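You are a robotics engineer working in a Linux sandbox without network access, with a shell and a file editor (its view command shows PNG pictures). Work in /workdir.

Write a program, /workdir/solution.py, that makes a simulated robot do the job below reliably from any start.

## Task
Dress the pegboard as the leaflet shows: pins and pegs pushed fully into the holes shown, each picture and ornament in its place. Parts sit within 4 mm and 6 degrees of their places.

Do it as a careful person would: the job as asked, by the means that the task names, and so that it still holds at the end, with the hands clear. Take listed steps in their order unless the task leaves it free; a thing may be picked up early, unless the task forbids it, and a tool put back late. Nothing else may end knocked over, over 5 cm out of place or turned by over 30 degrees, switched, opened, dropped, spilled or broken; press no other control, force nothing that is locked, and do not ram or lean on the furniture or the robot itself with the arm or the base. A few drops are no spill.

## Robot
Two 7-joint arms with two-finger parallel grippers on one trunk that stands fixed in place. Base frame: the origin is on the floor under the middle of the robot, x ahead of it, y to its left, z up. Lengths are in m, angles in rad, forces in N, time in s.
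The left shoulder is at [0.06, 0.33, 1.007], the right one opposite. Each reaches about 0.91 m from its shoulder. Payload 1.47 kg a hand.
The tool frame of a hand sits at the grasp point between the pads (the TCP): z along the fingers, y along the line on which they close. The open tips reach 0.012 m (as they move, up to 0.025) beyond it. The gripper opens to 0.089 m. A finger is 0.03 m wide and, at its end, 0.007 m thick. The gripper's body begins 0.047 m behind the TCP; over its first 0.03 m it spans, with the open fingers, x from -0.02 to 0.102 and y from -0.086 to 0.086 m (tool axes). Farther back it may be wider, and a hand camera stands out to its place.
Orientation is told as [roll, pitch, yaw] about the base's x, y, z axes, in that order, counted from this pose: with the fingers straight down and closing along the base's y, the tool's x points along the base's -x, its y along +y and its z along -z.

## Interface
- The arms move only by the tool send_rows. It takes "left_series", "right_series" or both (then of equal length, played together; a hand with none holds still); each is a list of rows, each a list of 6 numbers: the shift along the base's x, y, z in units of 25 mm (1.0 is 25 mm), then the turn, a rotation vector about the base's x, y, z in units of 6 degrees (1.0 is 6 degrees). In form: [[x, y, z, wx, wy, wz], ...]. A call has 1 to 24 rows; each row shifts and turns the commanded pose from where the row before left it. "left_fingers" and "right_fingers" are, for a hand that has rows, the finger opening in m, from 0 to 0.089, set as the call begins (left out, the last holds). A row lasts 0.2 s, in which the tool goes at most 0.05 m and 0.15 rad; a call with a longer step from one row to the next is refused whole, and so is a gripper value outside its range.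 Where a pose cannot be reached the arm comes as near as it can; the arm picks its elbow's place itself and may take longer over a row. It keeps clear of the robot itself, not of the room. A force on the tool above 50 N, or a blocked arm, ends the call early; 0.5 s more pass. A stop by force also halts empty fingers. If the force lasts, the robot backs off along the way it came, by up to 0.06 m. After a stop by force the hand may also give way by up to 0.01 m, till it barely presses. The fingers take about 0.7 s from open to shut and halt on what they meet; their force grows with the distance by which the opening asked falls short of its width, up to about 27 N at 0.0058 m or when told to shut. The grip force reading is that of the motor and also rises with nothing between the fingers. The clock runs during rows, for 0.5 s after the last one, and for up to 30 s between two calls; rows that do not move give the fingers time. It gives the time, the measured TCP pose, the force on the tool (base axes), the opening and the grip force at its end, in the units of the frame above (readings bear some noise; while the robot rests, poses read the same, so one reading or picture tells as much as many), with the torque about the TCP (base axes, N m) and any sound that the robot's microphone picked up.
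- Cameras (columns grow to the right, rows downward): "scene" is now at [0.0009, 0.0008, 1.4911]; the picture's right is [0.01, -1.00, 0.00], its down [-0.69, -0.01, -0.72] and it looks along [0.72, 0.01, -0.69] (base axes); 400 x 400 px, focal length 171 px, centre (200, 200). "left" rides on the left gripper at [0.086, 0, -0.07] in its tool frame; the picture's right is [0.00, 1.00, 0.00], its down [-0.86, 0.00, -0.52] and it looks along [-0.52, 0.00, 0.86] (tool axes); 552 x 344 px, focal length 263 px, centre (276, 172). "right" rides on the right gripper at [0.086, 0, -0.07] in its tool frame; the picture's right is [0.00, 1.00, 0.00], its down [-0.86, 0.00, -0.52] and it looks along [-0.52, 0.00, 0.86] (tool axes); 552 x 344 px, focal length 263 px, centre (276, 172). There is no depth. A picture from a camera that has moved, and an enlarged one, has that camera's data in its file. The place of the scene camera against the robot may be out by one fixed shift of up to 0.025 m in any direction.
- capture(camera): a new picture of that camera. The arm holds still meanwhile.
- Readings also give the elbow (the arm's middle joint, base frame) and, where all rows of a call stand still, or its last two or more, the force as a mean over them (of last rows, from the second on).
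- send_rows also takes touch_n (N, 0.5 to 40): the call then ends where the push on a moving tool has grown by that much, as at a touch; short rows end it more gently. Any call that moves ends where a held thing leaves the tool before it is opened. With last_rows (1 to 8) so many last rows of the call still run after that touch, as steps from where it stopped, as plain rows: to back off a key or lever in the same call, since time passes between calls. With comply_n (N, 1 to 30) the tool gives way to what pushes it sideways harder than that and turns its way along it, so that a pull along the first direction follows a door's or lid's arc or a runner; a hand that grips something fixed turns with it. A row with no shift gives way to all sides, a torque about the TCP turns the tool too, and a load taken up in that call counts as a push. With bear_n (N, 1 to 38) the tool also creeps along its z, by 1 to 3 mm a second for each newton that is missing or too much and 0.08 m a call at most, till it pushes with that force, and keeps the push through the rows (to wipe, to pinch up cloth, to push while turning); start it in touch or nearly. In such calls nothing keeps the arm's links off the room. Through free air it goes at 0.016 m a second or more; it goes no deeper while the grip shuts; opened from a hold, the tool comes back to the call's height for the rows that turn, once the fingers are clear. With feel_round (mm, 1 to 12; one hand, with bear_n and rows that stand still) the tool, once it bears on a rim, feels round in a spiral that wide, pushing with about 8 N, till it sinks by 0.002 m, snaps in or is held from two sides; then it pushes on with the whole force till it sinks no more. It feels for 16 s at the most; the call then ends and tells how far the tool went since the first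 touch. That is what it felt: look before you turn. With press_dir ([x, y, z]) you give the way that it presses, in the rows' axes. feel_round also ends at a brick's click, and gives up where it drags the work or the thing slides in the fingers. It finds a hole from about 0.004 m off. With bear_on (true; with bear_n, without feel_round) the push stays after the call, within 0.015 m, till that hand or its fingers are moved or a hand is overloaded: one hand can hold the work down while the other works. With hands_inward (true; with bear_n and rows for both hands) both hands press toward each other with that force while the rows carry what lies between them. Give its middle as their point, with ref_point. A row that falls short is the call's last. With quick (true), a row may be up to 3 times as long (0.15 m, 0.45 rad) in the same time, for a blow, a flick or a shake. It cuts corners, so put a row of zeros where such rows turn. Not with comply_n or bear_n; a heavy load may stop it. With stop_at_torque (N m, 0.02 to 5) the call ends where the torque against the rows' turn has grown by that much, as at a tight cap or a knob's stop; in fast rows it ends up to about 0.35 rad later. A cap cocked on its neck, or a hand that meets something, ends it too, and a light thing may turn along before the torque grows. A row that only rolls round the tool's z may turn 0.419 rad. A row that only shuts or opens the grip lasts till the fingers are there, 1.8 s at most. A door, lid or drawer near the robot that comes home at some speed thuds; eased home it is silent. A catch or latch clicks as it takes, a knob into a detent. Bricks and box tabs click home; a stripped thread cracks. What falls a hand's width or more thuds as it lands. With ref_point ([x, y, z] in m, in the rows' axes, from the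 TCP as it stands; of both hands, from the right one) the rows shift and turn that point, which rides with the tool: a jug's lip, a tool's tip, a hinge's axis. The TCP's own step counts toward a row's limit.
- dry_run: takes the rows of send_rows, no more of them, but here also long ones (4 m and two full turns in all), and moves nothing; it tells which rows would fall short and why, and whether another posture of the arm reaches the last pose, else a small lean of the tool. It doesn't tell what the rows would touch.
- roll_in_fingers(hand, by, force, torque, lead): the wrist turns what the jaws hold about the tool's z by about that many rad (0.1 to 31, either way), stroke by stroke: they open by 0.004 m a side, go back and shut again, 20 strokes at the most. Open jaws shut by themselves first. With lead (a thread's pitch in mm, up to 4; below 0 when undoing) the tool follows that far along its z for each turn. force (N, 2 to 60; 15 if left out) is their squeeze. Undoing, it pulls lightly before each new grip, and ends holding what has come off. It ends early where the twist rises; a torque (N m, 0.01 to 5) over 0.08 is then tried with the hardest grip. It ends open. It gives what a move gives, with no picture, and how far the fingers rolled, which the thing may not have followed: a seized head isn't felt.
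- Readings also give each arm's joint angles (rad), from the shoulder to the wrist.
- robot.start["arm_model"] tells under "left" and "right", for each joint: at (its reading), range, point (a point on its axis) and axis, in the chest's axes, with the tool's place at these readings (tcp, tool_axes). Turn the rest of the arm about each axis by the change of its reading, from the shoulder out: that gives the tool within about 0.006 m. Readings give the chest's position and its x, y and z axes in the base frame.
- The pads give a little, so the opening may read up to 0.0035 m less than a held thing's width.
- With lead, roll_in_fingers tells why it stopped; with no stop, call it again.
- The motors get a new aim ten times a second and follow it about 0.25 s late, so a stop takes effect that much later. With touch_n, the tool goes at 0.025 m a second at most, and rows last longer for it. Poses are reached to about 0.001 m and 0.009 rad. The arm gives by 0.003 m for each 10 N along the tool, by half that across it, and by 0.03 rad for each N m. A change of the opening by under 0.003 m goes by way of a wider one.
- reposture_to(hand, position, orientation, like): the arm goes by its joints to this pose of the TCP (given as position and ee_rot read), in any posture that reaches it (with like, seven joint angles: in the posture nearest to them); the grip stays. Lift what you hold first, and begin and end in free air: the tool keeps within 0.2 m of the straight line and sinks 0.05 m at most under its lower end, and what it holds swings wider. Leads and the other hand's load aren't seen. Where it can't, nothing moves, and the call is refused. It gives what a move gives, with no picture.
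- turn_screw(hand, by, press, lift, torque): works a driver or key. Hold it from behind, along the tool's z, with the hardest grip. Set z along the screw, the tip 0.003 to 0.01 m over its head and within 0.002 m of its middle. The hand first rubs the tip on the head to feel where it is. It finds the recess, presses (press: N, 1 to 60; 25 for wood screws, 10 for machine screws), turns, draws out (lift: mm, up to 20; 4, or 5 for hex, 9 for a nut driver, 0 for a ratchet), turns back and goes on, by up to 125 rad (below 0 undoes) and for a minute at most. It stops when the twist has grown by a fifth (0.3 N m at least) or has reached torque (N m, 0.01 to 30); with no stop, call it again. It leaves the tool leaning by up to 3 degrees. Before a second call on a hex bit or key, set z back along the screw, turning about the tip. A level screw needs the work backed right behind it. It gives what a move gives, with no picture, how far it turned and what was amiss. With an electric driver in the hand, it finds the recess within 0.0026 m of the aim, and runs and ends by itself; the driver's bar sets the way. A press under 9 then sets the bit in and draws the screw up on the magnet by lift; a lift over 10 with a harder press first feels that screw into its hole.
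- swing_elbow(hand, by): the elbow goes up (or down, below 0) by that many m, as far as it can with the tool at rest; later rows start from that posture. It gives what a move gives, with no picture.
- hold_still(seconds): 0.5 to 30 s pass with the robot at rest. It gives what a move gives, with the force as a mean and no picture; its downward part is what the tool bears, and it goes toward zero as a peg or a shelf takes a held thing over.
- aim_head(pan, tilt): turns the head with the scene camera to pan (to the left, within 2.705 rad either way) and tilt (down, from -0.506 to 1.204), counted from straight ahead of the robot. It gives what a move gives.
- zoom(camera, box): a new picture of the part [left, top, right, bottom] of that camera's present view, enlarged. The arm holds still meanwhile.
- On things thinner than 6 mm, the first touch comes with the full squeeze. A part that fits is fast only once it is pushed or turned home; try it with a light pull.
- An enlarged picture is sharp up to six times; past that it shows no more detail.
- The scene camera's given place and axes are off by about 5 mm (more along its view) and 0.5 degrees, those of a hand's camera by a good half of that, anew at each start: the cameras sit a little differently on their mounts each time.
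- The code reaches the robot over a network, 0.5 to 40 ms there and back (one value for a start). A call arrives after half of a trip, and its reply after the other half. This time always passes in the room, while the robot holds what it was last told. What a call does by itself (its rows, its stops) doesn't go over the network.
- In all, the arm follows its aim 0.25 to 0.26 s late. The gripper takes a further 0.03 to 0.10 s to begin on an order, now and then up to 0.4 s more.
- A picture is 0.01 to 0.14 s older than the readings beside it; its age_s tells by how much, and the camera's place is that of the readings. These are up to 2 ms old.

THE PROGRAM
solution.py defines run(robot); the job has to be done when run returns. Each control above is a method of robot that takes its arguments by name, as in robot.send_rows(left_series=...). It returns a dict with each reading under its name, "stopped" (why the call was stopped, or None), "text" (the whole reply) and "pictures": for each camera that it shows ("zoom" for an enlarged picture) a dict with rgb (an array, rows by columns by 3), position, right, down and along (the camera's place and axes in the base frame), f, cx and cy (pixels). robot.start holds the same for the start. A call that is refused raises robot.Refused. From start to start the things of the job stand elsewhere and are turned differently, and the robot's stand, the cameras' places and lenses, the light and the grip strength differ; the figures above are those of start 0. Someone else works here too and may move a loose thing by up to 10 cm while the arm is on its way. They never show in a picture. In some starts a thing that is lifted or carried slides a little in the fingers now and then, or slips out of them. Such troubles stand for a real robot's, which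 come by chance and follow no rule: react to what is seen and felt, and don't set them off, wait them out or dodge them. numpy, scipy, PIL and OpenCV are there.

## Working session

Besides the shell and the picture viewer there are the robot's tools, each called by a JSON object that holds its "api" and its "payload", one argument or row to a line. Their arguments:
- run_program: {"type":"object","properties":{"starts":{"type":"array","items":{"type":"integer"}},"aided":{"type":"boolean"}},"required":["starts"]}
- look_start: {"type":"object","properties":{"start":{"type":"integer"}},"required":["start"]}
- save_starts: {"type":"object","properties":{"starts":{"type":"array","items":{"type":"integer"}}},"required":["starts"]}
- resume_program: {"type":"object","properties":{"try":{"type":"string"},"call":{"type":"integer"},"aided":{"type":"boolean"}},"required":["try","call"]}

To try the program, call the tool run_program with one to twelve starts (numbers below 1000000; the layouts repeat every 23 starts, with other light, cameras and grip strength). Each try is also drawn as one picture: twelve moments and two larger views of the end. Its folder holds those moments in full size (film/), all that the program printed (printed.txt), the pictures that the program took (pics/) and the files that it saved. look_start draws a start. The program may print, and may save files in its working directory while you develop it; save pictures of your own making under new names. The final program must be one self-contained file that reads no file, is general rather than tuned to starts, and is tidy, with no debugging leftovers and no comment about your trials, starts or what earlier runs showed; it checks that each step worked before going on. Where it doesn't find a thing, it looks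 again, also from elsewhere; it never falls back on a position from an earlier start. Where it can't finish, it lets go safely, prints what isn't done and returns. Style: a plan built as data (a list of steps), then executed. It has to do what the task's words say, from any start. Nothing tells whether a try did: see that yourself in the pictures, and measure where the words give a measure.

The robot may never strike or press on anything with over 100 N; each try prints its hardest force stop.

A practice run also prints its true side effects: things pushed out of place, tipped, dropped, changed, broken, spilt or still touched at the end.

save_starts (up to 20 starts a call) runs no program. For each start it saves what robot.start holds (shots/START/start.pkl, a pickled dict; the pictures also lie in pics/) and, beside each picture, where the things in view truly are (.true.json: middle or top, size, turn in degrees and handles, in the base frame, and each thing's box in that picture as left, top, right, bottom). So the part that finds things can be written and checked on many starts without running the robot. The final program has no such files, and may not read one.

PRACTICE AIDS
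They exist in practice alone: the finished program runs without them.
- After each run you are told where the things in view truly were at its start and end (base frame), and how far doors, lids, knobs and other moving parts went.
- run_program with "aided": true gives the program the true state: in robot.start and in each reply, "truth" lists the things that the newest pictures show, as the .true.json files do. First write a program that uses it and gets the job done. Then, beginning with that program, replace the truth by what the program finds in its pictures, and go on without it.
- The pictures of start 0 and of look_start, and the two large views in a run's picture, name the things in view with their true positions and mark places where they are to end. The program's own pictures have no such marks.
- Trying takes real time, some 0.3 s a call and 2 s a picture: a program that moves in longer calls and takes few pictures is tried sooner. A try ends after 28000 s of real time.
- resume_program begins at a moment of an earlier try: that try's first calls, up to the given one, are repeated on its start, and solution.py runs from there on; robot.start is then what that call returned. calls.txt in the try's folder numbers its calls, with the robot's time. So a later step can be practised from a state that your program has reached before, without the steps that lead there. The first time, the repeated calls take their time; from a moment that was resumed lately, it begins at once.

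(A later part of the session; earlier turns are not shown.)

```bash
cd /workdir && cat src/a_head.py src/b_shapes.py
```

```text
"""Dress the pegboard as the leaflet shows.

The hands calibrate their cameras on the board's holes and survey the table. Then the steps of PLAN are
done in the leaflet's order: each part is measured from close by, picked up, measured again in the fingers,
fitted by feel and checked by sight.
"""
import contextlib
import functools
import itertools
from collections import Counter, namedtuple
from dataclasses import dataclass, field

import cv2
import numpy as np
from scipy.optimize import least_squares
from scipy.sparse.csgraph import dijkstra
from scipy.spatial.distance import cdist
from scipy.spatial.transform import Rotation

# ---------------------------------------------------------------------------------------------- the plan
# Board frame: the origin is the middle hole of the top row; x goes into the board, y to the left, z up.
# A step's y and z are those of its hole, or its middle and its row of pegs. The order within a stage is free.

Step = namedtuple("Step", "stage action kind y z")
COLUMN, ROW, SHELF_THICKNESS = 0.065, 0.070, 0.018


def hole(column, row):
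    return (3 - column) * COLUMN, -row * ROW


PLAN = [
    Step(1, "push in", "pin", *hole(6, 2)),
    Step(1, "push in", "pin", *hole(4, 2)),
    Step(1, "push in", "pin", *hole(3, 1)),
    Step(1, "push in", "pin", *hole(2, 0)),
    Step(1, "push in", "pin", *hole(0, 0)),
    Step(2, "hang", "pear", *hole(3, 1)),
    Step(2, "hang", "house", *hole(2, 0)),
    Step(2, "hang", "fern", *hole(0, 0)),
    Step(2, "hang", "boat", *hole(4, 2)),
    Step(2, "hang", "poppy", *hole(6, 2)),
    Step(3, "push in", "peg", *hole(6, 1)),
    Step(3, "push in", "peg", *hole(4, 1)),
    Step(3, "push in", "peg", *hole(2, 3)),
    Step(3, "push in", "peg", *hole(0, 3)),
    Step(4, "lay on", "shelf", *hole(1, 3)),
    Step(4, "lay on", "shelf", *hole(5, 1)),
    Step(5, "stand", "vase", 0.175, -3 * ROW),
    Step(5, "stand", "candle", 0.085, -3 * ROW),
    Step(5, "stand", "cactus", -0.085, -ROW),
    Step(5, "stand", "jar", -0.175, -ROW),
]

HOLES = np.array([(0.0, *hole(column, row)) for row in range(4) for column in range(7)])
HOLE_RADIUS, HOLE_DEPTH = 0.0062, 0.022
BOARD_SIDE, FOOT_HEIGHT = 0.232, 0.006
TABLE_BELOW_TOP_ROW, TABLE_FRONT, TABLE_REAR, TABLE_SIDE = 0.305, -0.3, 0.14, 0.7
HANDS = ("left", "right")
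X, Y, Z = np.eye(3)
AROUND = np.array([X, Y, Z, -X, -Y, -Z])


class Setback(Exception):
    """A step did not go as planned and has to be begun again."""


class NoWay(Setback):
    """A move cannot be planned or is refused."""


# ---------------------------------------------------------------------------------------------- geometry

def unit(v):
    return v / np.linalg.norm(v, axis=-1, keepdims=True)


def wrap(angle):
    return (angle + np.pi) % (2 * np.pi) - np.pi


def turn(vector):
    return Rotation.from_rotvec(vector).as_matrix()


def turn_of(matrix):
    return Rotation.from_matrix(matrix).as_rotvec()


def about(axis, angle):
    """Rotation matrices about the axis 0, 1 or 2, for one angle or an array of them."""
    angle = np.asarray(angle, float)
    i, j = (axis + 1) % 3, (axis + 2) % 3
    m = np.zeros(angle.shape + (3, 3))
    m[..., axis, axis] = 1
    m[..., i, i] = m[..., j, j] = np.cos(angle)
    m[..., j, i] = np.sin(angle)
    m[..., i, j] = -m[..., j, i]
    return m


class Pose:
    """A rigid transform; `a @ b` chains two and `a(points)` maps points."""

    def __init__(self, p=(0, 0, 0), R=np.eye(3)):
        self.p, self.R = np.array(p, float), np.array(R, float)

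    def __matmul__(self, other):
        return Pose(self(other.p), self.R @ other.R)

    def __call__(self, points):
        return np.asarray(points, float) @ self.R.T + self.p

    @property
    def inv(self):
        return Pose(-self.p @ self.R, self.R.T)

    def shifted(self, by):
        return Pose(self.p + by, self.R)

    def towards(self, other, share):
        return Pose(self.p + share * (other.p - self.p), turn(share * turn_of(other.R @ self.R.T)) @ self.R)

    def gap(self, other):
        """Distance and angle to another pose."""
        return np.linalg.norm(other.p - self.p), np.linalg.norm(turn_of(other.R @ self.R.T))


def small_pose(six):
    return Pose(six[:3], turn(six[3:6]))


FINGERS_DOWN = np.diag([-1.0, 1.0, -1.0])


def from_angles(angles):
    return Rotation.from_euler("xyz", angles).as_matrix() @ FINGERS_DOWN


def to_angles(R):
    m = R @ FINGERS_DOWN
    yaw = np.arctan2(m[1, 0], m[0, 0])
    m = about(2, -yaw) @ m
    return [float(np.arctan2(-m[1, 2], m[1, 1])), float(np.arctan2(-m[2, 0], m[0, 0])), float(yaw)]


# ---------------------------------------------------------------------------------------------- the parts
# Round parts have their axis along z and their foot at the origin. Pictures and shelves have the board's
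# axes when they are in place. Measures in this section are in millimetres.

MM = 0.001
Grasp = namedtuple("Grasp", "pose width cost")  # the tool's pose in the part's frame
AWKWARD = 3  # grasps that cost this much serve only to move a part, not to fit it
Rest = namedtuple("Rest", "pose turns usual")  # a way to lie on the table, and how many yaws differ in looks
Spot = namedtuple("Spot", "point colour facing")  # facing is None inside a part of one colour


@dataclass
class Shape:
    bodies: list  # convex sets of vertices; their union has the part's silhouette
    faces: list  # flat outlines that show as edges, counter-clockwise from outside
    solids: list
    spots: list
    rests: list
    twins: list = field(default_factory=lambda: [Pose()])  # moves that leave the part as it was
    grasps: list = field(default_factory=list)
    is_round: bool = False
    look_alikes: tuple = (np.eye(3),)  # turns about the middle that only a close look tells apart

    def __post_init__(self):
        self.vertices = np.vstack(self.bodies)
        self.middle = (self.vertices.min(0) + self.vertices.max(0)) / 2
        balls = []
        for pose, half, _ in self.solids:
            counts = np.ceil(half / max(half.min(), 0.008) - 0.01).astype(int)
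            axes = [(2 * np.arange(n) + 1 - n) * h / n for n, h in zip(counts, half)]
            centres = pose(np.stack(np.meshgrid(*axes), -1).reshape(-1, 3))
            balls += [(*centre, 1.2 * (half / counts).max()) for centre in centres]
        self.balls = np.array(balls)
        self.flips = [Pose(self.middle, turning) @ Pose(-self.middle) for turning in self.look_alikes]


def circle(z, radius, count=24):
    angles = np.arange(count) * 2 * np.pi / count
    return np.c_[radius * np.cos(angles), radius * np.sin(angles), np.full(count, z)] * MM


def rectangle(half_x, half_y, z):
    return np.array([(half_x, half_y, z), (-half_x, half_y, z), (-half_x, -half_y, z), (half_x, -half_y, z)]) * MM


def box_faces(half_x, half_y, half_z):
    return [rectangle(*halves) @ (turning @ flip).T for flip in (np.eye(3), about(0, np.pi)) for halves, turning in (
        ((half_x, half_y, half_z), np.eye(3)), ((half_z, half_y, half_x), about(1, np.pi / 2)),
        ((half_x, half_z, half_y), about(0, np.pi / 2)))]


def box(*half):
    return Pose(), np.array(half) * MM, False


def cylinder(bottom, top, radius):
    return Pose((0, 0, (bottom + top) / 2 * MM)), np.array([radius, radius, (top - bottom) / 2]) * MM, True


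def spots(colour, points, facing=None):
    return [Spot(np.array(point, float) * MM, colour, facing) for point in points]


def ring_spots(colour, heights, radius):
    return spots(colour, np.vstack([circle(z, radius, 6) for z in heights]) / MM)


def rest(turning, height, turns, usual=False):
    return Rest(Pose((0, 0, height * MM), turning), turns, usual)


def grasp(point, approach, camera_side, width, depth, cost, aside=0):
    """The fingertips go `depth` beyond `point` along `approach`; the point is `aside` from the pads' middle."""
    axes = np.c_[camera_side, np.cross(approach, camera_side), approach]
    tcp = np.array(point) * MM + (depth * MM - tip_depth(width * MM)) * approach - aside * MM * camera_side
    return Grasp(Pose(tcp, axes), width * MM, cost)


def leaning_grasps(height, width, options):
    """Grasps of a round part at a height, for each (lean from its axis in degrees, depth, cost)."""
    return [grasp((0, 0, height), about(1, lean) @ -Z, about(1, lean) @ X, width, depth, cost)
            for degrees, depth, cost in options for lean in np.radians(sorted({degrees, -degrees}))]


def corner_grasps(height, width, leans):
    """Grasps of a lying rod with a corner of the pads, for leans from its axis in degrees."""
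    return [grasp((0, 0, height), about(1, lean) @ -Z, about(1, lean) @ X, width, 3.2, AWKWARD + 1,
                  -11 * np.sign(np.sin(2 * lean))) for degrees in leans for lean in np.radians([degrees, -degrees])]


def end_grasps(length, depth=3.2):
    """Grasps of a lying round part by its two ends."""
    return [grasp((0, 0, length / 2), X, side * Y, length, depth, AWKWARD + 0.5 * bool(aside), aside)
            for side in (1, -1) for aside in (0, 11, -11)]


def round_shape(runs, solids, spots, grasps, lying, twins=(Pose(),), usual=False):
    """A turned part from convex runs of (height, radius); `lying` is its (tilt, height) on its side."""
    return Shape([np.vstack([circle(*point) for point in run]) for run in runs],
                 [circle(*runs[0][0])[::-1], circle(*runs[-1][-1])], solids, spots,
                 [rest(np.eye(3), 0, 1, True), rest(about(1, np.radians(lying[0])), lying[1], 36, usual)],
                 [Pose(R=about(2, k * np.pi / 8)) @ twin for twin in twins for k in range(16)], grasps, True,
                 (np.eye(3), about(0, np.pi)))


def pin_shape():
    grasps = leaning_grasps(45.5, 14, [(0, 14, 0), (15, 13, 0.1), (30, 10.5, 0.3), (45, 8.3, 0.6), (60, 7, 1),
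                                       (78, 3.4, 2)])
    grasps += leaning_grasps(5, 12, [(90, 4.8, 1)])
    grasps += end_grasps(53) + corner_grasps(45, 14, (45, 65)) + corner_grasps(9, 12, (115, 135))
    return round_shape([[(0, 5), (1.2, 6), (22, 6)], [(22, 8), (24.5, 8), (27, 4)], [(27, 4), (37, 4)],
                        [(37, 4), (40, 7), (50, 7), (53, 5)]], [cylinder(0, 22, 6), cylinder(22, 53, 7.5)],
                       spots("brass", [(0, 0, z) for z in (3, 8, 13, 18, 23, 28, 33, 38, 43, 47, 51)])
                       + ring_spots("not brass", (10, 32), 13), grasps, (88, 7), usual=True)


def peg_shape():
    grasps = leaning_grasps(62, 12, [(0, 14, 0)])
    grasps += leaning_grasps(72, 12, [(0, 14, 0.3), (15, 13, 0.4), (30, 12, 0.5), (45, 11, 0.7), (60, 10, 1)])
    grasps += leaning_grasps(66, 12, [(85, 3.3, 2), (90, 4.6, 2)])
    grasps += end_grasps(84) + corner_grasps(66, 12, (45, 65))
    return round_shape([[(0, 5), (1.2, 6), (82.8, 6), (84, 5)]], [cylinder(0, 84, 6)],
                       spots("coal", [(0, 0, z) for z in range(22, 84, 6)]) + ring_spots("not coal", (50,), 13),
                       grasps, (90, 6), (Pose(), Pose((0, 0, 84 * MM), about(0, np.pi))))


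def ornament_shape(runs, solids, spots, height, width, lying):
    options = [(55, 11, 0), (40, 11, 0.2), (70, 11, 0.3), (25, 11, 0.6), (60, 6, 0.8), (90, 8, 1), (0, 12, 1),
               (115, 6, AWKWARD), (135, 5, AWKWARD), (150, 5, AWKWARD)]
    length = max(z for run in runs for z, radius in run if radius > 0.5)
    return round_shape(runs, solids, spots, leaning_grasps(height, width, options) + end_grasps(length, 8), lying)


def picture_shape(width, height, frame, *painting):
    y, z = width / 2, height / 2
    ring = Pose((0, 0, (z + 13.3) * MM), about(1, np.pi / 2))
    wire = circle(0, 13.3, 20)
    section = np.vstack([AROUND, unit(np.array(list(itertools.product((1, -1), repeat=3))))]) * 1.4 * MM
    faces = box_faces(8, y, z)
    marks, shares = spots("brass", ring(wire[2::4]) / MM), (-0.85, -0.3, 0.3, 0.85)
    for side in (1, -1):
        marks += spots(frame, [(8 * side, way * (y - 3.5), share * z) for way in (1, -1) for share in shares], side * X)
        marks += spots(frame, [(8 * side, share * y, way * (z - 3.5)) for way in (1, -1) for share in (-0.35, 0.35)], side * X)
        marks += spots(frame, [(x, side * y, share * z) for x in (-4, 4) for share in shares], side * Y)
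        marks += spots(frame, [(x, share * y, side * z) for x in (-4, 4) for share in (-0.8, 0.8)], side * Z)
        marks += spots("card", [(8, side * (y - 12), share * (z - 12)) for share in (-1, -0.3, 0.3, 1)], X)
    for colour, points in painting:
        marks += spots(colour, [(-6, side * across, up) for across, up in points for side in (1, -1)], -X)
    grasps = [grasp((0, 0, up), about(1, lean) @ X, about(1, lean) @ Z * side, width,
                    (5.5 - 15 * abs(np.sin(lean))) / np.cos(lean), cost + 3 * abs(lean) + (side < 0))
              for up, cost in ((z - 20, 0), (z - 12, 0.2), (0, 0.3)) for lean in (0, 0.15, -0.15, 0.3, 0.45)
              for side in (1, -1)]
    grasps += [grasp((0, 0, up), X, side * Z, width, 1, 1.5 + (side < 0)) for up in (z - 20, 0) for side in (1, -1)]
    grasps += [grasp((0, 0, up), about(1, lean) @ -X, about(1, lean) @ Z * side, width, depth, AWKWARD + abs(lean))
               for up in (12 - z, z - 12) for lean, depth in ((0, 5.5), (0.4, 0), (-0.4, 0)) for side in (1, -1)]
    grasps += [grasp(point, way, side * np.cross(way, X), 16, 12, AWKWARD + 1) for side in (1, -1)
               for point, way in (((0, -y, 8 - z), Y), ((0, y, 8 - z), -Y), ((0, 0, -z), Z))]
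    rests = [rest(about(1, np.pi / 2), 8, 72, True), rest(about(1, -np.pi / 2), 8, 72), rest(np.eye(3), z, 36),
             rest(about(0, np.pi / 2), y, 36)]
    shape = Shape([np.vstack(faces)] + [ring(np.vstack([a + section, b + section]))
                                        for a, b in zip(wire, np.roll(wire, 1, 0))],
                  faces + [rectangle(z - 7, y - 7, 8) @ about(1, side * np.pi / 2).T for side in (1, -1)],
                  [box(8, y, z), (ring, np.array([14.7, 14.7, 1.5]) * MM, True)], marks, rests, grasps=grasps,
                  look_alikes=(np.eye(3), about(2, np.pi)))
    shape.ring = ring.p
    return shape


def shelf_shape():
    grasps = [grasp((0, along, 0), side * Z, camera * Y, 56, 6, 0.1) for along in (52, -52) for side in (1, -1)
              for camera in (1, -1)]
    grasps += [grasp((-28, along, 0), X, camera * Y, 18, 24, abs(along) / 50) for along in (0, 20, -20, 38, -38)
               for camera in (1, -1)]
    faces = box_faces(28, 90, 9)
    grooves = [rectangle(28, 7.5, 9) @ about(0, np.pi).T + (0, y * MM, 0) for y in (65, -65)]
    grooves += [rectangle(3, 7.5, 28) @ about(1, side * np.pi / 2).T + (0, y * MM, -6 * MM) for y in (65, -65)
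                for side in (1, -1)]
    inside = [(x, y, 0) for x in (-22, 0, 22) for y in (-84, -50, -17, 17, 50, 84)]
    around = [(x, y, 0) for x in (-40, 40) for y in (-70, 0, 70)] + [(0, 102, 0), (0, -102, 0)]
    return Shape([np.vstack(faces)], faces + grooves, [box(28, 90, 9)], spots("oak", inside) + spots("not oak", around),
                 [rest(np.eye(3), 9, 72, True), rest(about(1, np.pi), 9, 72), rest(about(1, np.pi / 2), 28, 72)],
                 [Pose(), Pose(R=about(2, np.pi))], grasps, look_alikes=(np.eye(3), about(1, np.pi)))


def block_shape():
    faces = box_faces(40, 115, 14)
    inside = [(x, y, 12) for x in (-35, 0, 35) for y in (-109, -72, -24, 24, 72, 109)]
    around = [(x, y, 12) for x in (-50, 50) for y in (-90, 0, 90)] + [(0, 123, 12), (0, -123, 12)]
    return Shape([np.vstack(faces)], faces, [box(40, 115, 14)], spots("beech", inside) + spots("not beech", around),
                 [rest(np.eye(3), 14, 72, True)])


SHAPES = {
    "block": block_shape(),
    "shelf": shelf_shape(),
    "boat": picture_shape(58, 76, "red", ("sky", [(16, 12), (16, 3), (6, 27)]), ("blue", [(5, -26), (16, -22)])),
    "house": picture_shape(58, 76, "gold", ("pale", [(15, 25), (5, 26), (18, 15)]), ("lawn", [(6, -26), (16, -25)])),
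    "poppy": picture_shape(58, 76, "green", ("cream", [(17, 26), (18, -8), (17, -26)]), ("scarlet", [(8, 5), (7, 15)])),
    "fern": picture_shape(58, 76, "black", ("cream", [(16, 26), (17, 14), (18, 2), (17, -26), (6, -27)])),
    "pear": picture_shape(50, 50, "white", ("slate", [(13, 12), (14, 3)]), ("yellow", [(3, -2), (4, -8)])),
    "vase": ornament_shape([[(0, 12.2), (8, 17.4), (21, 19), (38, 13.8), (50, 8)], [(50, 8), (60, 9.4)]],
                           [cylinder(0, 38, 19), cylinder(38, 60, 12)],
                           ring_spots("blue", (10, 22), 13) + ring_spots("blue", (48,), 5), 22, 38, (100, 17)),
    "candle": ornament_shape([[(0, 17.8), (46, 17.8)], [(48.5, 0.5), (53.5, 0.5)], [(46, 17.8), (48.5, 16.5)]],
                             [cylinder(0, 54, 18)], ring_spots("wax", (6, 24, 43), 13)
                             + ring_spots("not wax", (4, 24, 44), 32), 30, 35.5, (90, 17.8)),
    "cactus": ornament_shape([[(0, 14), (26, 17.7)], [(26, 19.5), (32, 19.5)],
                              [(32, 12), (41, 15.3), (51, 14.5), (58, 7.5), (60, 1)]],
                             [cylinder(0, 32, 19.5), cylinder(32, 60, 15)],
                             ring_spots("clay", (8, 18), 13) + ring_spots("leaf", (47,), 8), 27, 39, (80, 18.5)),
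    "jar": ornament_shape([[(0, 17.5), (3.5, 20), (33, 20), (39, 16)], [(39, 17.3), (43, 17.3), (45.5, 4)],
                           [(45.5, 4), (49, 5.6), (52, 3.2)]], [cylinder(0, 52, 20.2)],
                          ring_spots("ochre", (6, 22, 38), 14), 26, 40.2, (90, 20)),
    "peg": peg_shape(),
    "pin": pin_shape(),
}
SOCKETS = {"peg": [np.array([22, y, -2]) * MM for y in (-72, -24, 24, 72)],
           "pin": [np.array([-22, y, -2]) * MM for y in (-96, -48, 0, 48, 96)]}
STOCK = Counter(["block"] + [step.kind for step in PLAN])


@dataclass(eq=False)
class Part:
    kind: str
    pose: Pose
    step: Step = None  # set once the part is in its place

    @property
    def shape(self):
        return SHAPES[self.kind]

    @property
    def middle(self):
        return self.pose(self.shape.middle)

    @property
    def has_toppled(self):
        return self.shape.is_round and self.pose.R[2, 2] < 0.9

    def miss(self, pose):
        """The farthest that any point of the part is from where it would be at another pose."""
        return np.linalg.norm(pose(self.shape.vertices) - self.pose(self.shape.vertices), axis=1).max()

    def is_at(self, pose):
        """Whether the part would look much the same at another pose."""
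        return any(self.miss(pose @ twin) < 0.006 for twin in self.shape.twins)

    def solids(self):
        return [(self.pose @ pose, half, is_round) for pose, half, is_round in self.shape.solids]
```

```bash
cd /workdir && cat src/b_kin.py src/c_view.py
```

```text
# ---------------------------------------------------------------------------------------------- the arms' shape

CAMERA_MOUNT = Pose((0.086, 0, -0.07), np.array([[0, 1, 0], [-0.8566, 0, -0.516], [-0.516, 0, 0.8566]]).T)
WIDE_OPEN = 0.089


def tip_depth(opening):
    """How far the fingertips reach beyond the TCP; they move on an arc."""
    return np.sqrt(0.055 ** 2 - (opening / 2 - 0.009) ** 2) - 0.0299


def hand_balls(opening):
    """Balls (x, y, z, radius) that cover a hand in its tool frame; the first PAD_BALLS are the pads."""
    tip, half = tip_depth(opening), opening / 2
    knuckle = np.arcsin((half - 0.009) / 0.055) + 0.4
    pads = [(x, half + y, tip - z, 0.0037) for x in (-0.0115, 0, 0.0115) for y, z in ((0.0045, 0.0035), (0.009, 0.011))]
    pads += [(x, half + y, tip - 0.021, 0.0065) for x in (-0.009, 0.009) for y in (0.006, 0.011)]
    pads += [(x, half + y, tip - 0.032, 0.008) for x in (-0.008, 0.008) for y in (0.008, 0.0155)]
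    links = [(0.006, half + 0.012, tip - 0.046, 0.011), (-0.006, half + 0.012, tip - 0.046, 0.011),
             (0, half + 0.02, tip - 0.046, 0.011),
             (0, half + 0.027, tip - 0.061, 0.013),
             (0, 0.035 + 0.044 * np.sin(knuckle), 0.044 * np.cos(knuckle) - 0.091, 0.012),
             (0, 0.034, -0.068, 0.025), (0, 0.024, -0.094, 0.034), (0, 0.045, -0.137, 0.013)]
    body = [(0, 0, -0.068, 0.025), (0, 0, -0.125, 0.044), (0, 0, -0.16, 0.043), (0, 0, -0.195, 0.043),
            (0, 0, -0.232, 0.048), (0.088, 0, -0.072, 0.022), (0.066, 0, -0.088, 0.009), (0.05, 0, -0.1, 0.009)]
    mirrored = [(x, side * y, z, r) for x, y, z, r in pads + links for side in (1, -1)]
    return np.array(mirrored + body)


PAD_BALLS = 28


def finger_corners(opening):
    """Corners of the finger on the tool's +y side."""
    sections = [(0, 0, 0.007), (0.04, 0, 0.02), (0.065, 0.012, 0.045)]
    return np.array([(x, opening / 2 + y, tip_depth(opening) - back) for back, *ys in sections for y in ys
                     for x in (-0.015, 0.015)])


def finger_solids(tool, opening):
    """Boxes for the fingers of a hand, as they hide things from the other one."""
    return [(tool @ Pose((0, side * (opening / 2 + thick), tip_depth(opening) - back)), np.array([0.015, thick, long]), False)
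            for side in (1, -1) for back, long, thick in ((0.01, 0.01, 0.004), (0.035, 0.015, 0.009), (0.09, 0.04, 0.022))]


class Chain:
    """Forward and closed-form inverse kinematics of one arm."""

    def __init__(self, model, chest):
        points, axes = np.vstack([model["point"], model["tcp"]]), unit(np.array(model["axis"]))
        for j, reading in enumerate(model["at"]):
            back = turn(-reading * axes[j])
            points[j + 1:] = (points[j + 1:] - points[j]) @ back.T + points[j]
            axes[j:] = axes[j:] @ back.T
        self.sign, self.shoulder = np.sign(axes[0, 2]), points[0] + chest
        self.upper, self.fore, self.hand = [(points[b] - points[a]) * (1, 0, 1) for a, b in ((0, 3), (3, 5), (5, 7))]
        self.low, self.high = np.array(model["range"]).T

    def frames(self, q):
        """Elbow, wrist, TCP, forearm axes and tool axes for an array of postures."""
        s = self.sign
        upper = about(2, s * q[:, 0]) @ about(1, q[:, 1]) @ about(2, s * q[:, 2])
        fore = upper @ about(1, q[:, 3])
        cuff = fore @ about(2, s * q[:, 4])
        hand = cuff @ about(1, q[:, 5])
        elbow = self.shoulder + upper @ self.upper
        wrist = elbow + fore @ self.fore
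        return elbow, wrist, wrist + hand @ self.hand, cuff, hand @ about(2, s * q[:, 6] + np.pi)

    def pose(self, q):
        _, _, tcp, _, axes = self.frames(q[None])
        return Pose(tcp[0], axes[0])

    def link_balls(self, q):
        """Centres (postures x balls x 3) and radii of balls that cover the arm's links."""
        elbow, wrist, tcp, cuff, axes = self.frames(q)
        side, along = cuff[:, :, 1], cuff[:, :, 2]
        centres = [wrist + 0.025 * side, wrist - 0.025 * side, (wrist + tcp - 0.22 * axes[:, :, 2]) / 2]
        centres += [wrist - d * along for d in (0.07, 0.14, 0.21, 0.28)]
        centres += [self.shoulder + share * (elbow - self.shoulder) for share in (1, 0.6)]
        return np.stack(centres, 1), np.array([0.052, 0.052, 0.05, 0.075, 0.075, 0.065, 0.065, 0.08, 0.075])

    def postures(self, pose, count=72, margin=0.2):
        """Joint angles that reach a pose, sampled along the last joint."""
        s, q7 = self.sign, np.linspace(self.low[6] + margin, self.high[6] - margin, count)
        hand = pose.R @ about(2, -s * q7 - np.pi)
        reach = pose.p - hand @ self.hand - self.shoulder
        a, b = np.linalg.norm(self.upper), np.linalg.norm(self.fore)
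        bend = ((reach ** 2).sum(1) - a * a - b * b) / (2 * a * b)
        q4 = np.arccos(bend.clip(-1, 1)) + np.arcsin(self.upper[0] / a) - np.arcsin(self.fore[0] / b)
        in_fore, in_hand = about(1, -q4) @ self.upper + self.fore, np.einsum("nij,ni->nj", hand, reach)
        lean = in_fore[:, 2] / np.hypot(in_hand[:, 0], in_hand[:, 2])
        valid, found = (bend < 0.96) & (abs(lean) < 1), []
        for side in (1, -1):
            q6 = np.arctan2(-in_hand[:, 0], in_hand[:, 2]) + side * np.arccos(lean.clip(-1, 1))
            cuff = hand @ about(1, -q6)
            in_cuff = np.einsum("nij,ni->nj", cuff, reach)
            q5 = np.arctan2(in_fore[:, 1], in_fore[:, 0]) - np.arctan2(in_cuff[:, 1], in_cuff[:, 0])
            m = cuff @ about(2, -q5) @ about(1, -q4)
            q1, q3 = np.arctan2(m[:, 1, 2], m[:, 0, 2]), np.arctan2(m[:, 2, 1], -m[:, 2, 0])
            for flip in (0, np.pi):
                q2 = np.arccos(m[:, 2, 2].clip(-1, 1)) * np.cos(flip)
                angles = [wrap(s * q1 + flip), q2, wrap(s * q3 + flip), q4, wrap(s * q5), wrap(q6 - 0.7) + 0.7, q7]
                found.append(np.stack(angles, 1)[valid])
        q = np.concatenate(found)
        return q[self.slack(q) >= margin - 1e-6]

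    def slack(self, q):
        return np.minimum(q - self.low, self.high - q).min(-1)

    def drawn_to(self, q, places):
        """Postures near an array of postures that have the TCP near given places."""
        for _ in range(5):
            tcp = self.frames((q[:, None] + 1e-5 * np.eye(8, 7, -1)).reshape(-1, 7))[2].reshape(-1, 8, 3)
            steps = np.linalg.pinv((tcp[:, 1:] - tcp[:, :1]) / 1e-5, rcond=0.05)
            q = np.clip(q + np.einsum("ni,nij->nj", places - tcp[:, 0], steps), self.low + 0.2, self.high - 0.2)
        return q

    def follow(self, q, poses):
        """The postures that least joint motion gives along a list of poses, or None if it fails."""
        trail = []
        for pose in poses:
            for _ in range(12):
                _, _, tcp, _, axes = self.frames(np.vstack([q, q + 1e-5 * np.eye(7)]))
                error = np.r_[pose.p - tcp[0], 0.3 * turn_of(pose.R @ axes[0].T)]
                if np.linalg.norm(error) < 5e-4:
                    break
                spin = axes[1:] @ axes[0].T
                jacobian = np.c_[tcp[1:] - tcp[0], 0.3 * spin[:, (2, 0, 1), (1, 2, 0)]].T / 1e-5
                q = q + jacobian.T @ np.linalg.solve(jacobian @ jacobian.T + 1e-4 * np.eye(6), error)
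            else:
                return None
            if self.slack(q) < 0.08:
                return None
            trail.append(q)
        return np.array(trail)


class Room:
    """Boxes and cylinders to keep clear of: (pose, half sizes, whether round about its z)."""

    def __init__(self, solids):
        self.centres = np.array([pose.p for pose, _, _ in solids])
        self.axes = np.array([pose.R for pose, _, _ in solids])
        self.halves = np.array([half for _, half, _ in solids])
        self.round = np.array([is_round for _, _, is_round in solids])

    def distance(self, points):
        """Signed distance from each point to the nearest solid."""
        flat = points.reshape(-1, 3)
        low, high = flat.min(0) - 0.13, flat.max(0) + 0.13
        nearest = np.full(len(flat), 0.13)
        for centre, axes, half, is_round in zip(self.centres, self.axes, self.halves, self.round):
            extent = abs(axes) @ half
            if (centre + extent < low).any() or (centre - extent > high).any():
                continue
            x, y, z = abs((flat - centre) @ axes).T
            x, y = (np.hypot(x, y) - half[0], -1.0) if is_round else (x - half[0], y - half[1])
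            z = z - half[2]
            outside = np.sqrt(np.maximum(x, 0) ** 2 + np.maximum(y, 0) ** 2 + np.maximum(z, 0) ** 2)
            nearest = np.minimum(nearest, outside + np.minimum(np.maximum(np.maximum(x, y), z), 0))
        return nearest.reshape(points.shape[:-1])

    def clearance(self, poses, balls):
        """Clearance of each ball at each of the poses that carry them."""
        axes, places = np.array([pose.R for pose in poses]), np.array([pose.p for pose in poses])
        return self.distance(np.einsum("nij,bj->nbi", axes, balls[:, :3]) + places[:, None]) - balls[:, 3]


# ---------------------------------------------------------------------------------------------- pictures

def stated_pose(picture):
    axes = np.array([picture["right"], picture["down"], picture["along"]], float).T
    return Pose(picture["position"], Rotation.from_matrix(axes).as_matrix())


class View:
    """A picture with its camera's place: what carries the camera, and how the camera sits on it."""

    def __init__(self, camera, picture, carrier, mounts, opening=None):
        self.camera, self.carrier, self.mounts = camera, carrier, mounts
        self.rgb = np.ascontiguousarray(picture["rgb"])
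        self.f, self.centre = picture["f"], np.array([picture["cx"], picture["cy"]]) - 0.5
        self.size = np.array(self.rgb.shape[1::-1])
        self.clear = np.ones(self.rgb.shape[:2], np.float32)
        if opening is not None:
            for side in (1, -1):
                self.blank(self.clear, [carrier(finger_corners(opening) * (1, side, 1))], 2)

    @property
    def pose(self):
        return self.carrier @ self.mounts[self.camera]

    def project(self, points, pose=None):
        local = (pose or self.pose).inv(points)
        return self.centre + self.f * local[..., :2] / np.maximum(local[..., 2:], 1e-3)

    def inside(self, pixels, border=2):
        return ((pixels >= border) & (pixels <= self.size - 1 - border)).all(-1)

    def scale(self, point):
        """Pixels per metre at a point."""
        return self.f / max(self.pose.inv(point)[2], 1e-3)

    def blank(self, image, bodies, margin):
        """Set an image to zero where convex bodies show."""
        for body in bodies:
            hull = cv2.convexHull(np.rint(self.project(body)).clip(-9999, 9999).astype(np.int32))
            cv2.fillConvexPoly(image, hull, 0)
            cv2.polylines(image, [hull], True, 0, margin)


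def sample(image, pixels):
    """Bilinear values of an image at an array of (column, row) places; 0 outside."""
    places = pixels.reshape(len(pixels), -1, 2).clip(-9999, 9999).astype(np.float32)
    return cv2.remap(image, places, None, cv2.INTER_LINEAR).reshape(pixels.shape[:-1] + image.shape[2:])


# ---------------------------------------------------------------------------------------------- the board

def board_pose(x, y, z, yaw):
    return Pose((x, y, z), about(2, yaw))


def search_board(view, spans, step):
    """The board pose, among a grid of x, y, z and yaw spans, whose holes fall on the most dark spots."""
    radius = HOLE_RADIUS * view.scale(np.mean(spans[:3], axis=1))
    light = np.log(view.rgb[..., 0].astype(np.float32) + 10)
    size = int(5 * radius) | 1
    closed = cv2.morphologyEx(cv2.GaussianBlur(light, (0, 0), 0.3 * radius), cv2.MORPH_CLOSE, np.ones((size, size)))
    spots = cv2.GaussianBlur(light, (0, 0), 2.0 * radius) - cv2.GaussianBlur(light, (0, 0), 0.7 * radius)
    spots = np.clip(spots, -0.1, 0.1) * (closed - light > -0.1)
    xs, ys, zs = [np.arange(low, high + 1e-9, pitch) for (low, high), pitch in zip(spans, (3 * step, step, step))]
    places = np.stack(np.meshgrid(xs, ys, zs), -1).reshape(-1, 3)
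    best = (-np.inf, None)
    for yaw in np.arange(spans[3][0], spans[3][1] + 1e-9, 0.04):
        total = np.zeros(len(places))
        for offset in HOLES @ about(2, yaw).T:
            column, row = np.rint(view.project(places + offset)).astype(int).T
            total += spots[row.clip(0, view.size[1] - 1), column.clip(0, view.size[0] - 1)]
        best = max(best, (total.max(), (*places[total.argmax()], yaw)), key=lambda pair: pair[0])
    return board_pose(*best[1]), best[0] / (0.1 * len(HOLES))


def measure_holes(view, board, play):
    """Indices and picture places of the holes that show a clean rim within `play` of where they should."""
    light = view.rgb[..., :2].astype(np.float32).mean(2)
    angles = np.linspace(0, 2 * np.pi, 24, endpoint=False)
    rays = np.stack([0 * angles, np.cos(angles), np.sin(angles)], 1)
    radii = np.linspace(0.4, 1.7, 40) * HOLE_RADIUS
    offsets = np.linspace(-play, play, 15)
    shifts = np.stack(np.meshgrid([0], offsets, offsets), -1).reshape(-1, 3)
    indices, places = [], []
    for index, centre in enumerate(HOLES):
        if not view.inside(view.project(board(centre + (play + 2 * HOLE_RADIUS) * rays))).all():
            continue
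        inner, outer = [sample(light, view.project(board(centre + shifts[:, None] + share * HOLE_RADIUS * rays)))
                        for share in (0.6, 1.5)]
        centre = centre + shifts[np.argmax(np.sort(outer, 1)[:, 3] - inner.mean(1))]
        for _ in range(2):
            profile = sample(light, view.project(board(centre + rays[:, None] * radii[:, None])))
            wood, dark = profile[:, -6:].mean(1), profile[:, 5:11].mean(1)
            share = ((wood[:, None] - profile) / np.maximum(wood - dark, 1)[:, None]).clip(0, 1)
            rim = radii[8] + (share[:, 8:].sum(1) - 0.5) * (radii[1] - radii[0])
            clean = (dark < 0.8 * wood) & (abs(wood / np.median(wood).clip(1) - 1) < 0.2)
            if clean.sum() < 17:
                break
            terms = np.c_[rays[clean, 1:], np.ones(clean.sum())]
            fit = np.linalg.lstsq(terms, rim[clean], rcond=None)[0]
            centre = centre + (0, *fit[:2])
        else:
            if abs(fit[2] - HOLE_RADIUS) < 0.001 and np.std(terms @ fit - rim[clean]) < 0.0005:
                indices.append(index)
                places.append(view.project(board(centre)))
    return np.array(indices, int), np.reshape(places, (-1, 2))


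def calibrate(sightings, board, mounts):
    """Board pose and camera mounts that fit all (view, hole indices, picture places) best."""
    spread = np.concatenate([[0.02] * 3 + [0.01] * 3 if camera == "scene" else [0.003] * 3 + [0.006] * 3
                             for camera in mounts])

    def unpack(x):
        return board_pose(*x[:4]), {camera: mount @ small_pose(x[4 + 6 * i:])
                                    for i, (camera, mount) in enumerate(mounts.items())}

    def misses(x):
        pose, moved = unpack(x)
        errors = [(view.project(pose(HOLES[indices]), view.carrier @ moved[view.camera]) - places).ravel()
                  / (0.6 if view.camera == "scene" else 0.25) for view, indices, places in sightings]
        return np.concatenate(errors + [x[4:] / spread])

    start = np.r_[board.p, turn_of(board.R)[2], 0 * spread]
    fit = least_squares(misses, start, loss="soft_l1", x_scale=0.001)
    return *unpack(fit.x), np.median(abs(fit.fun))
```

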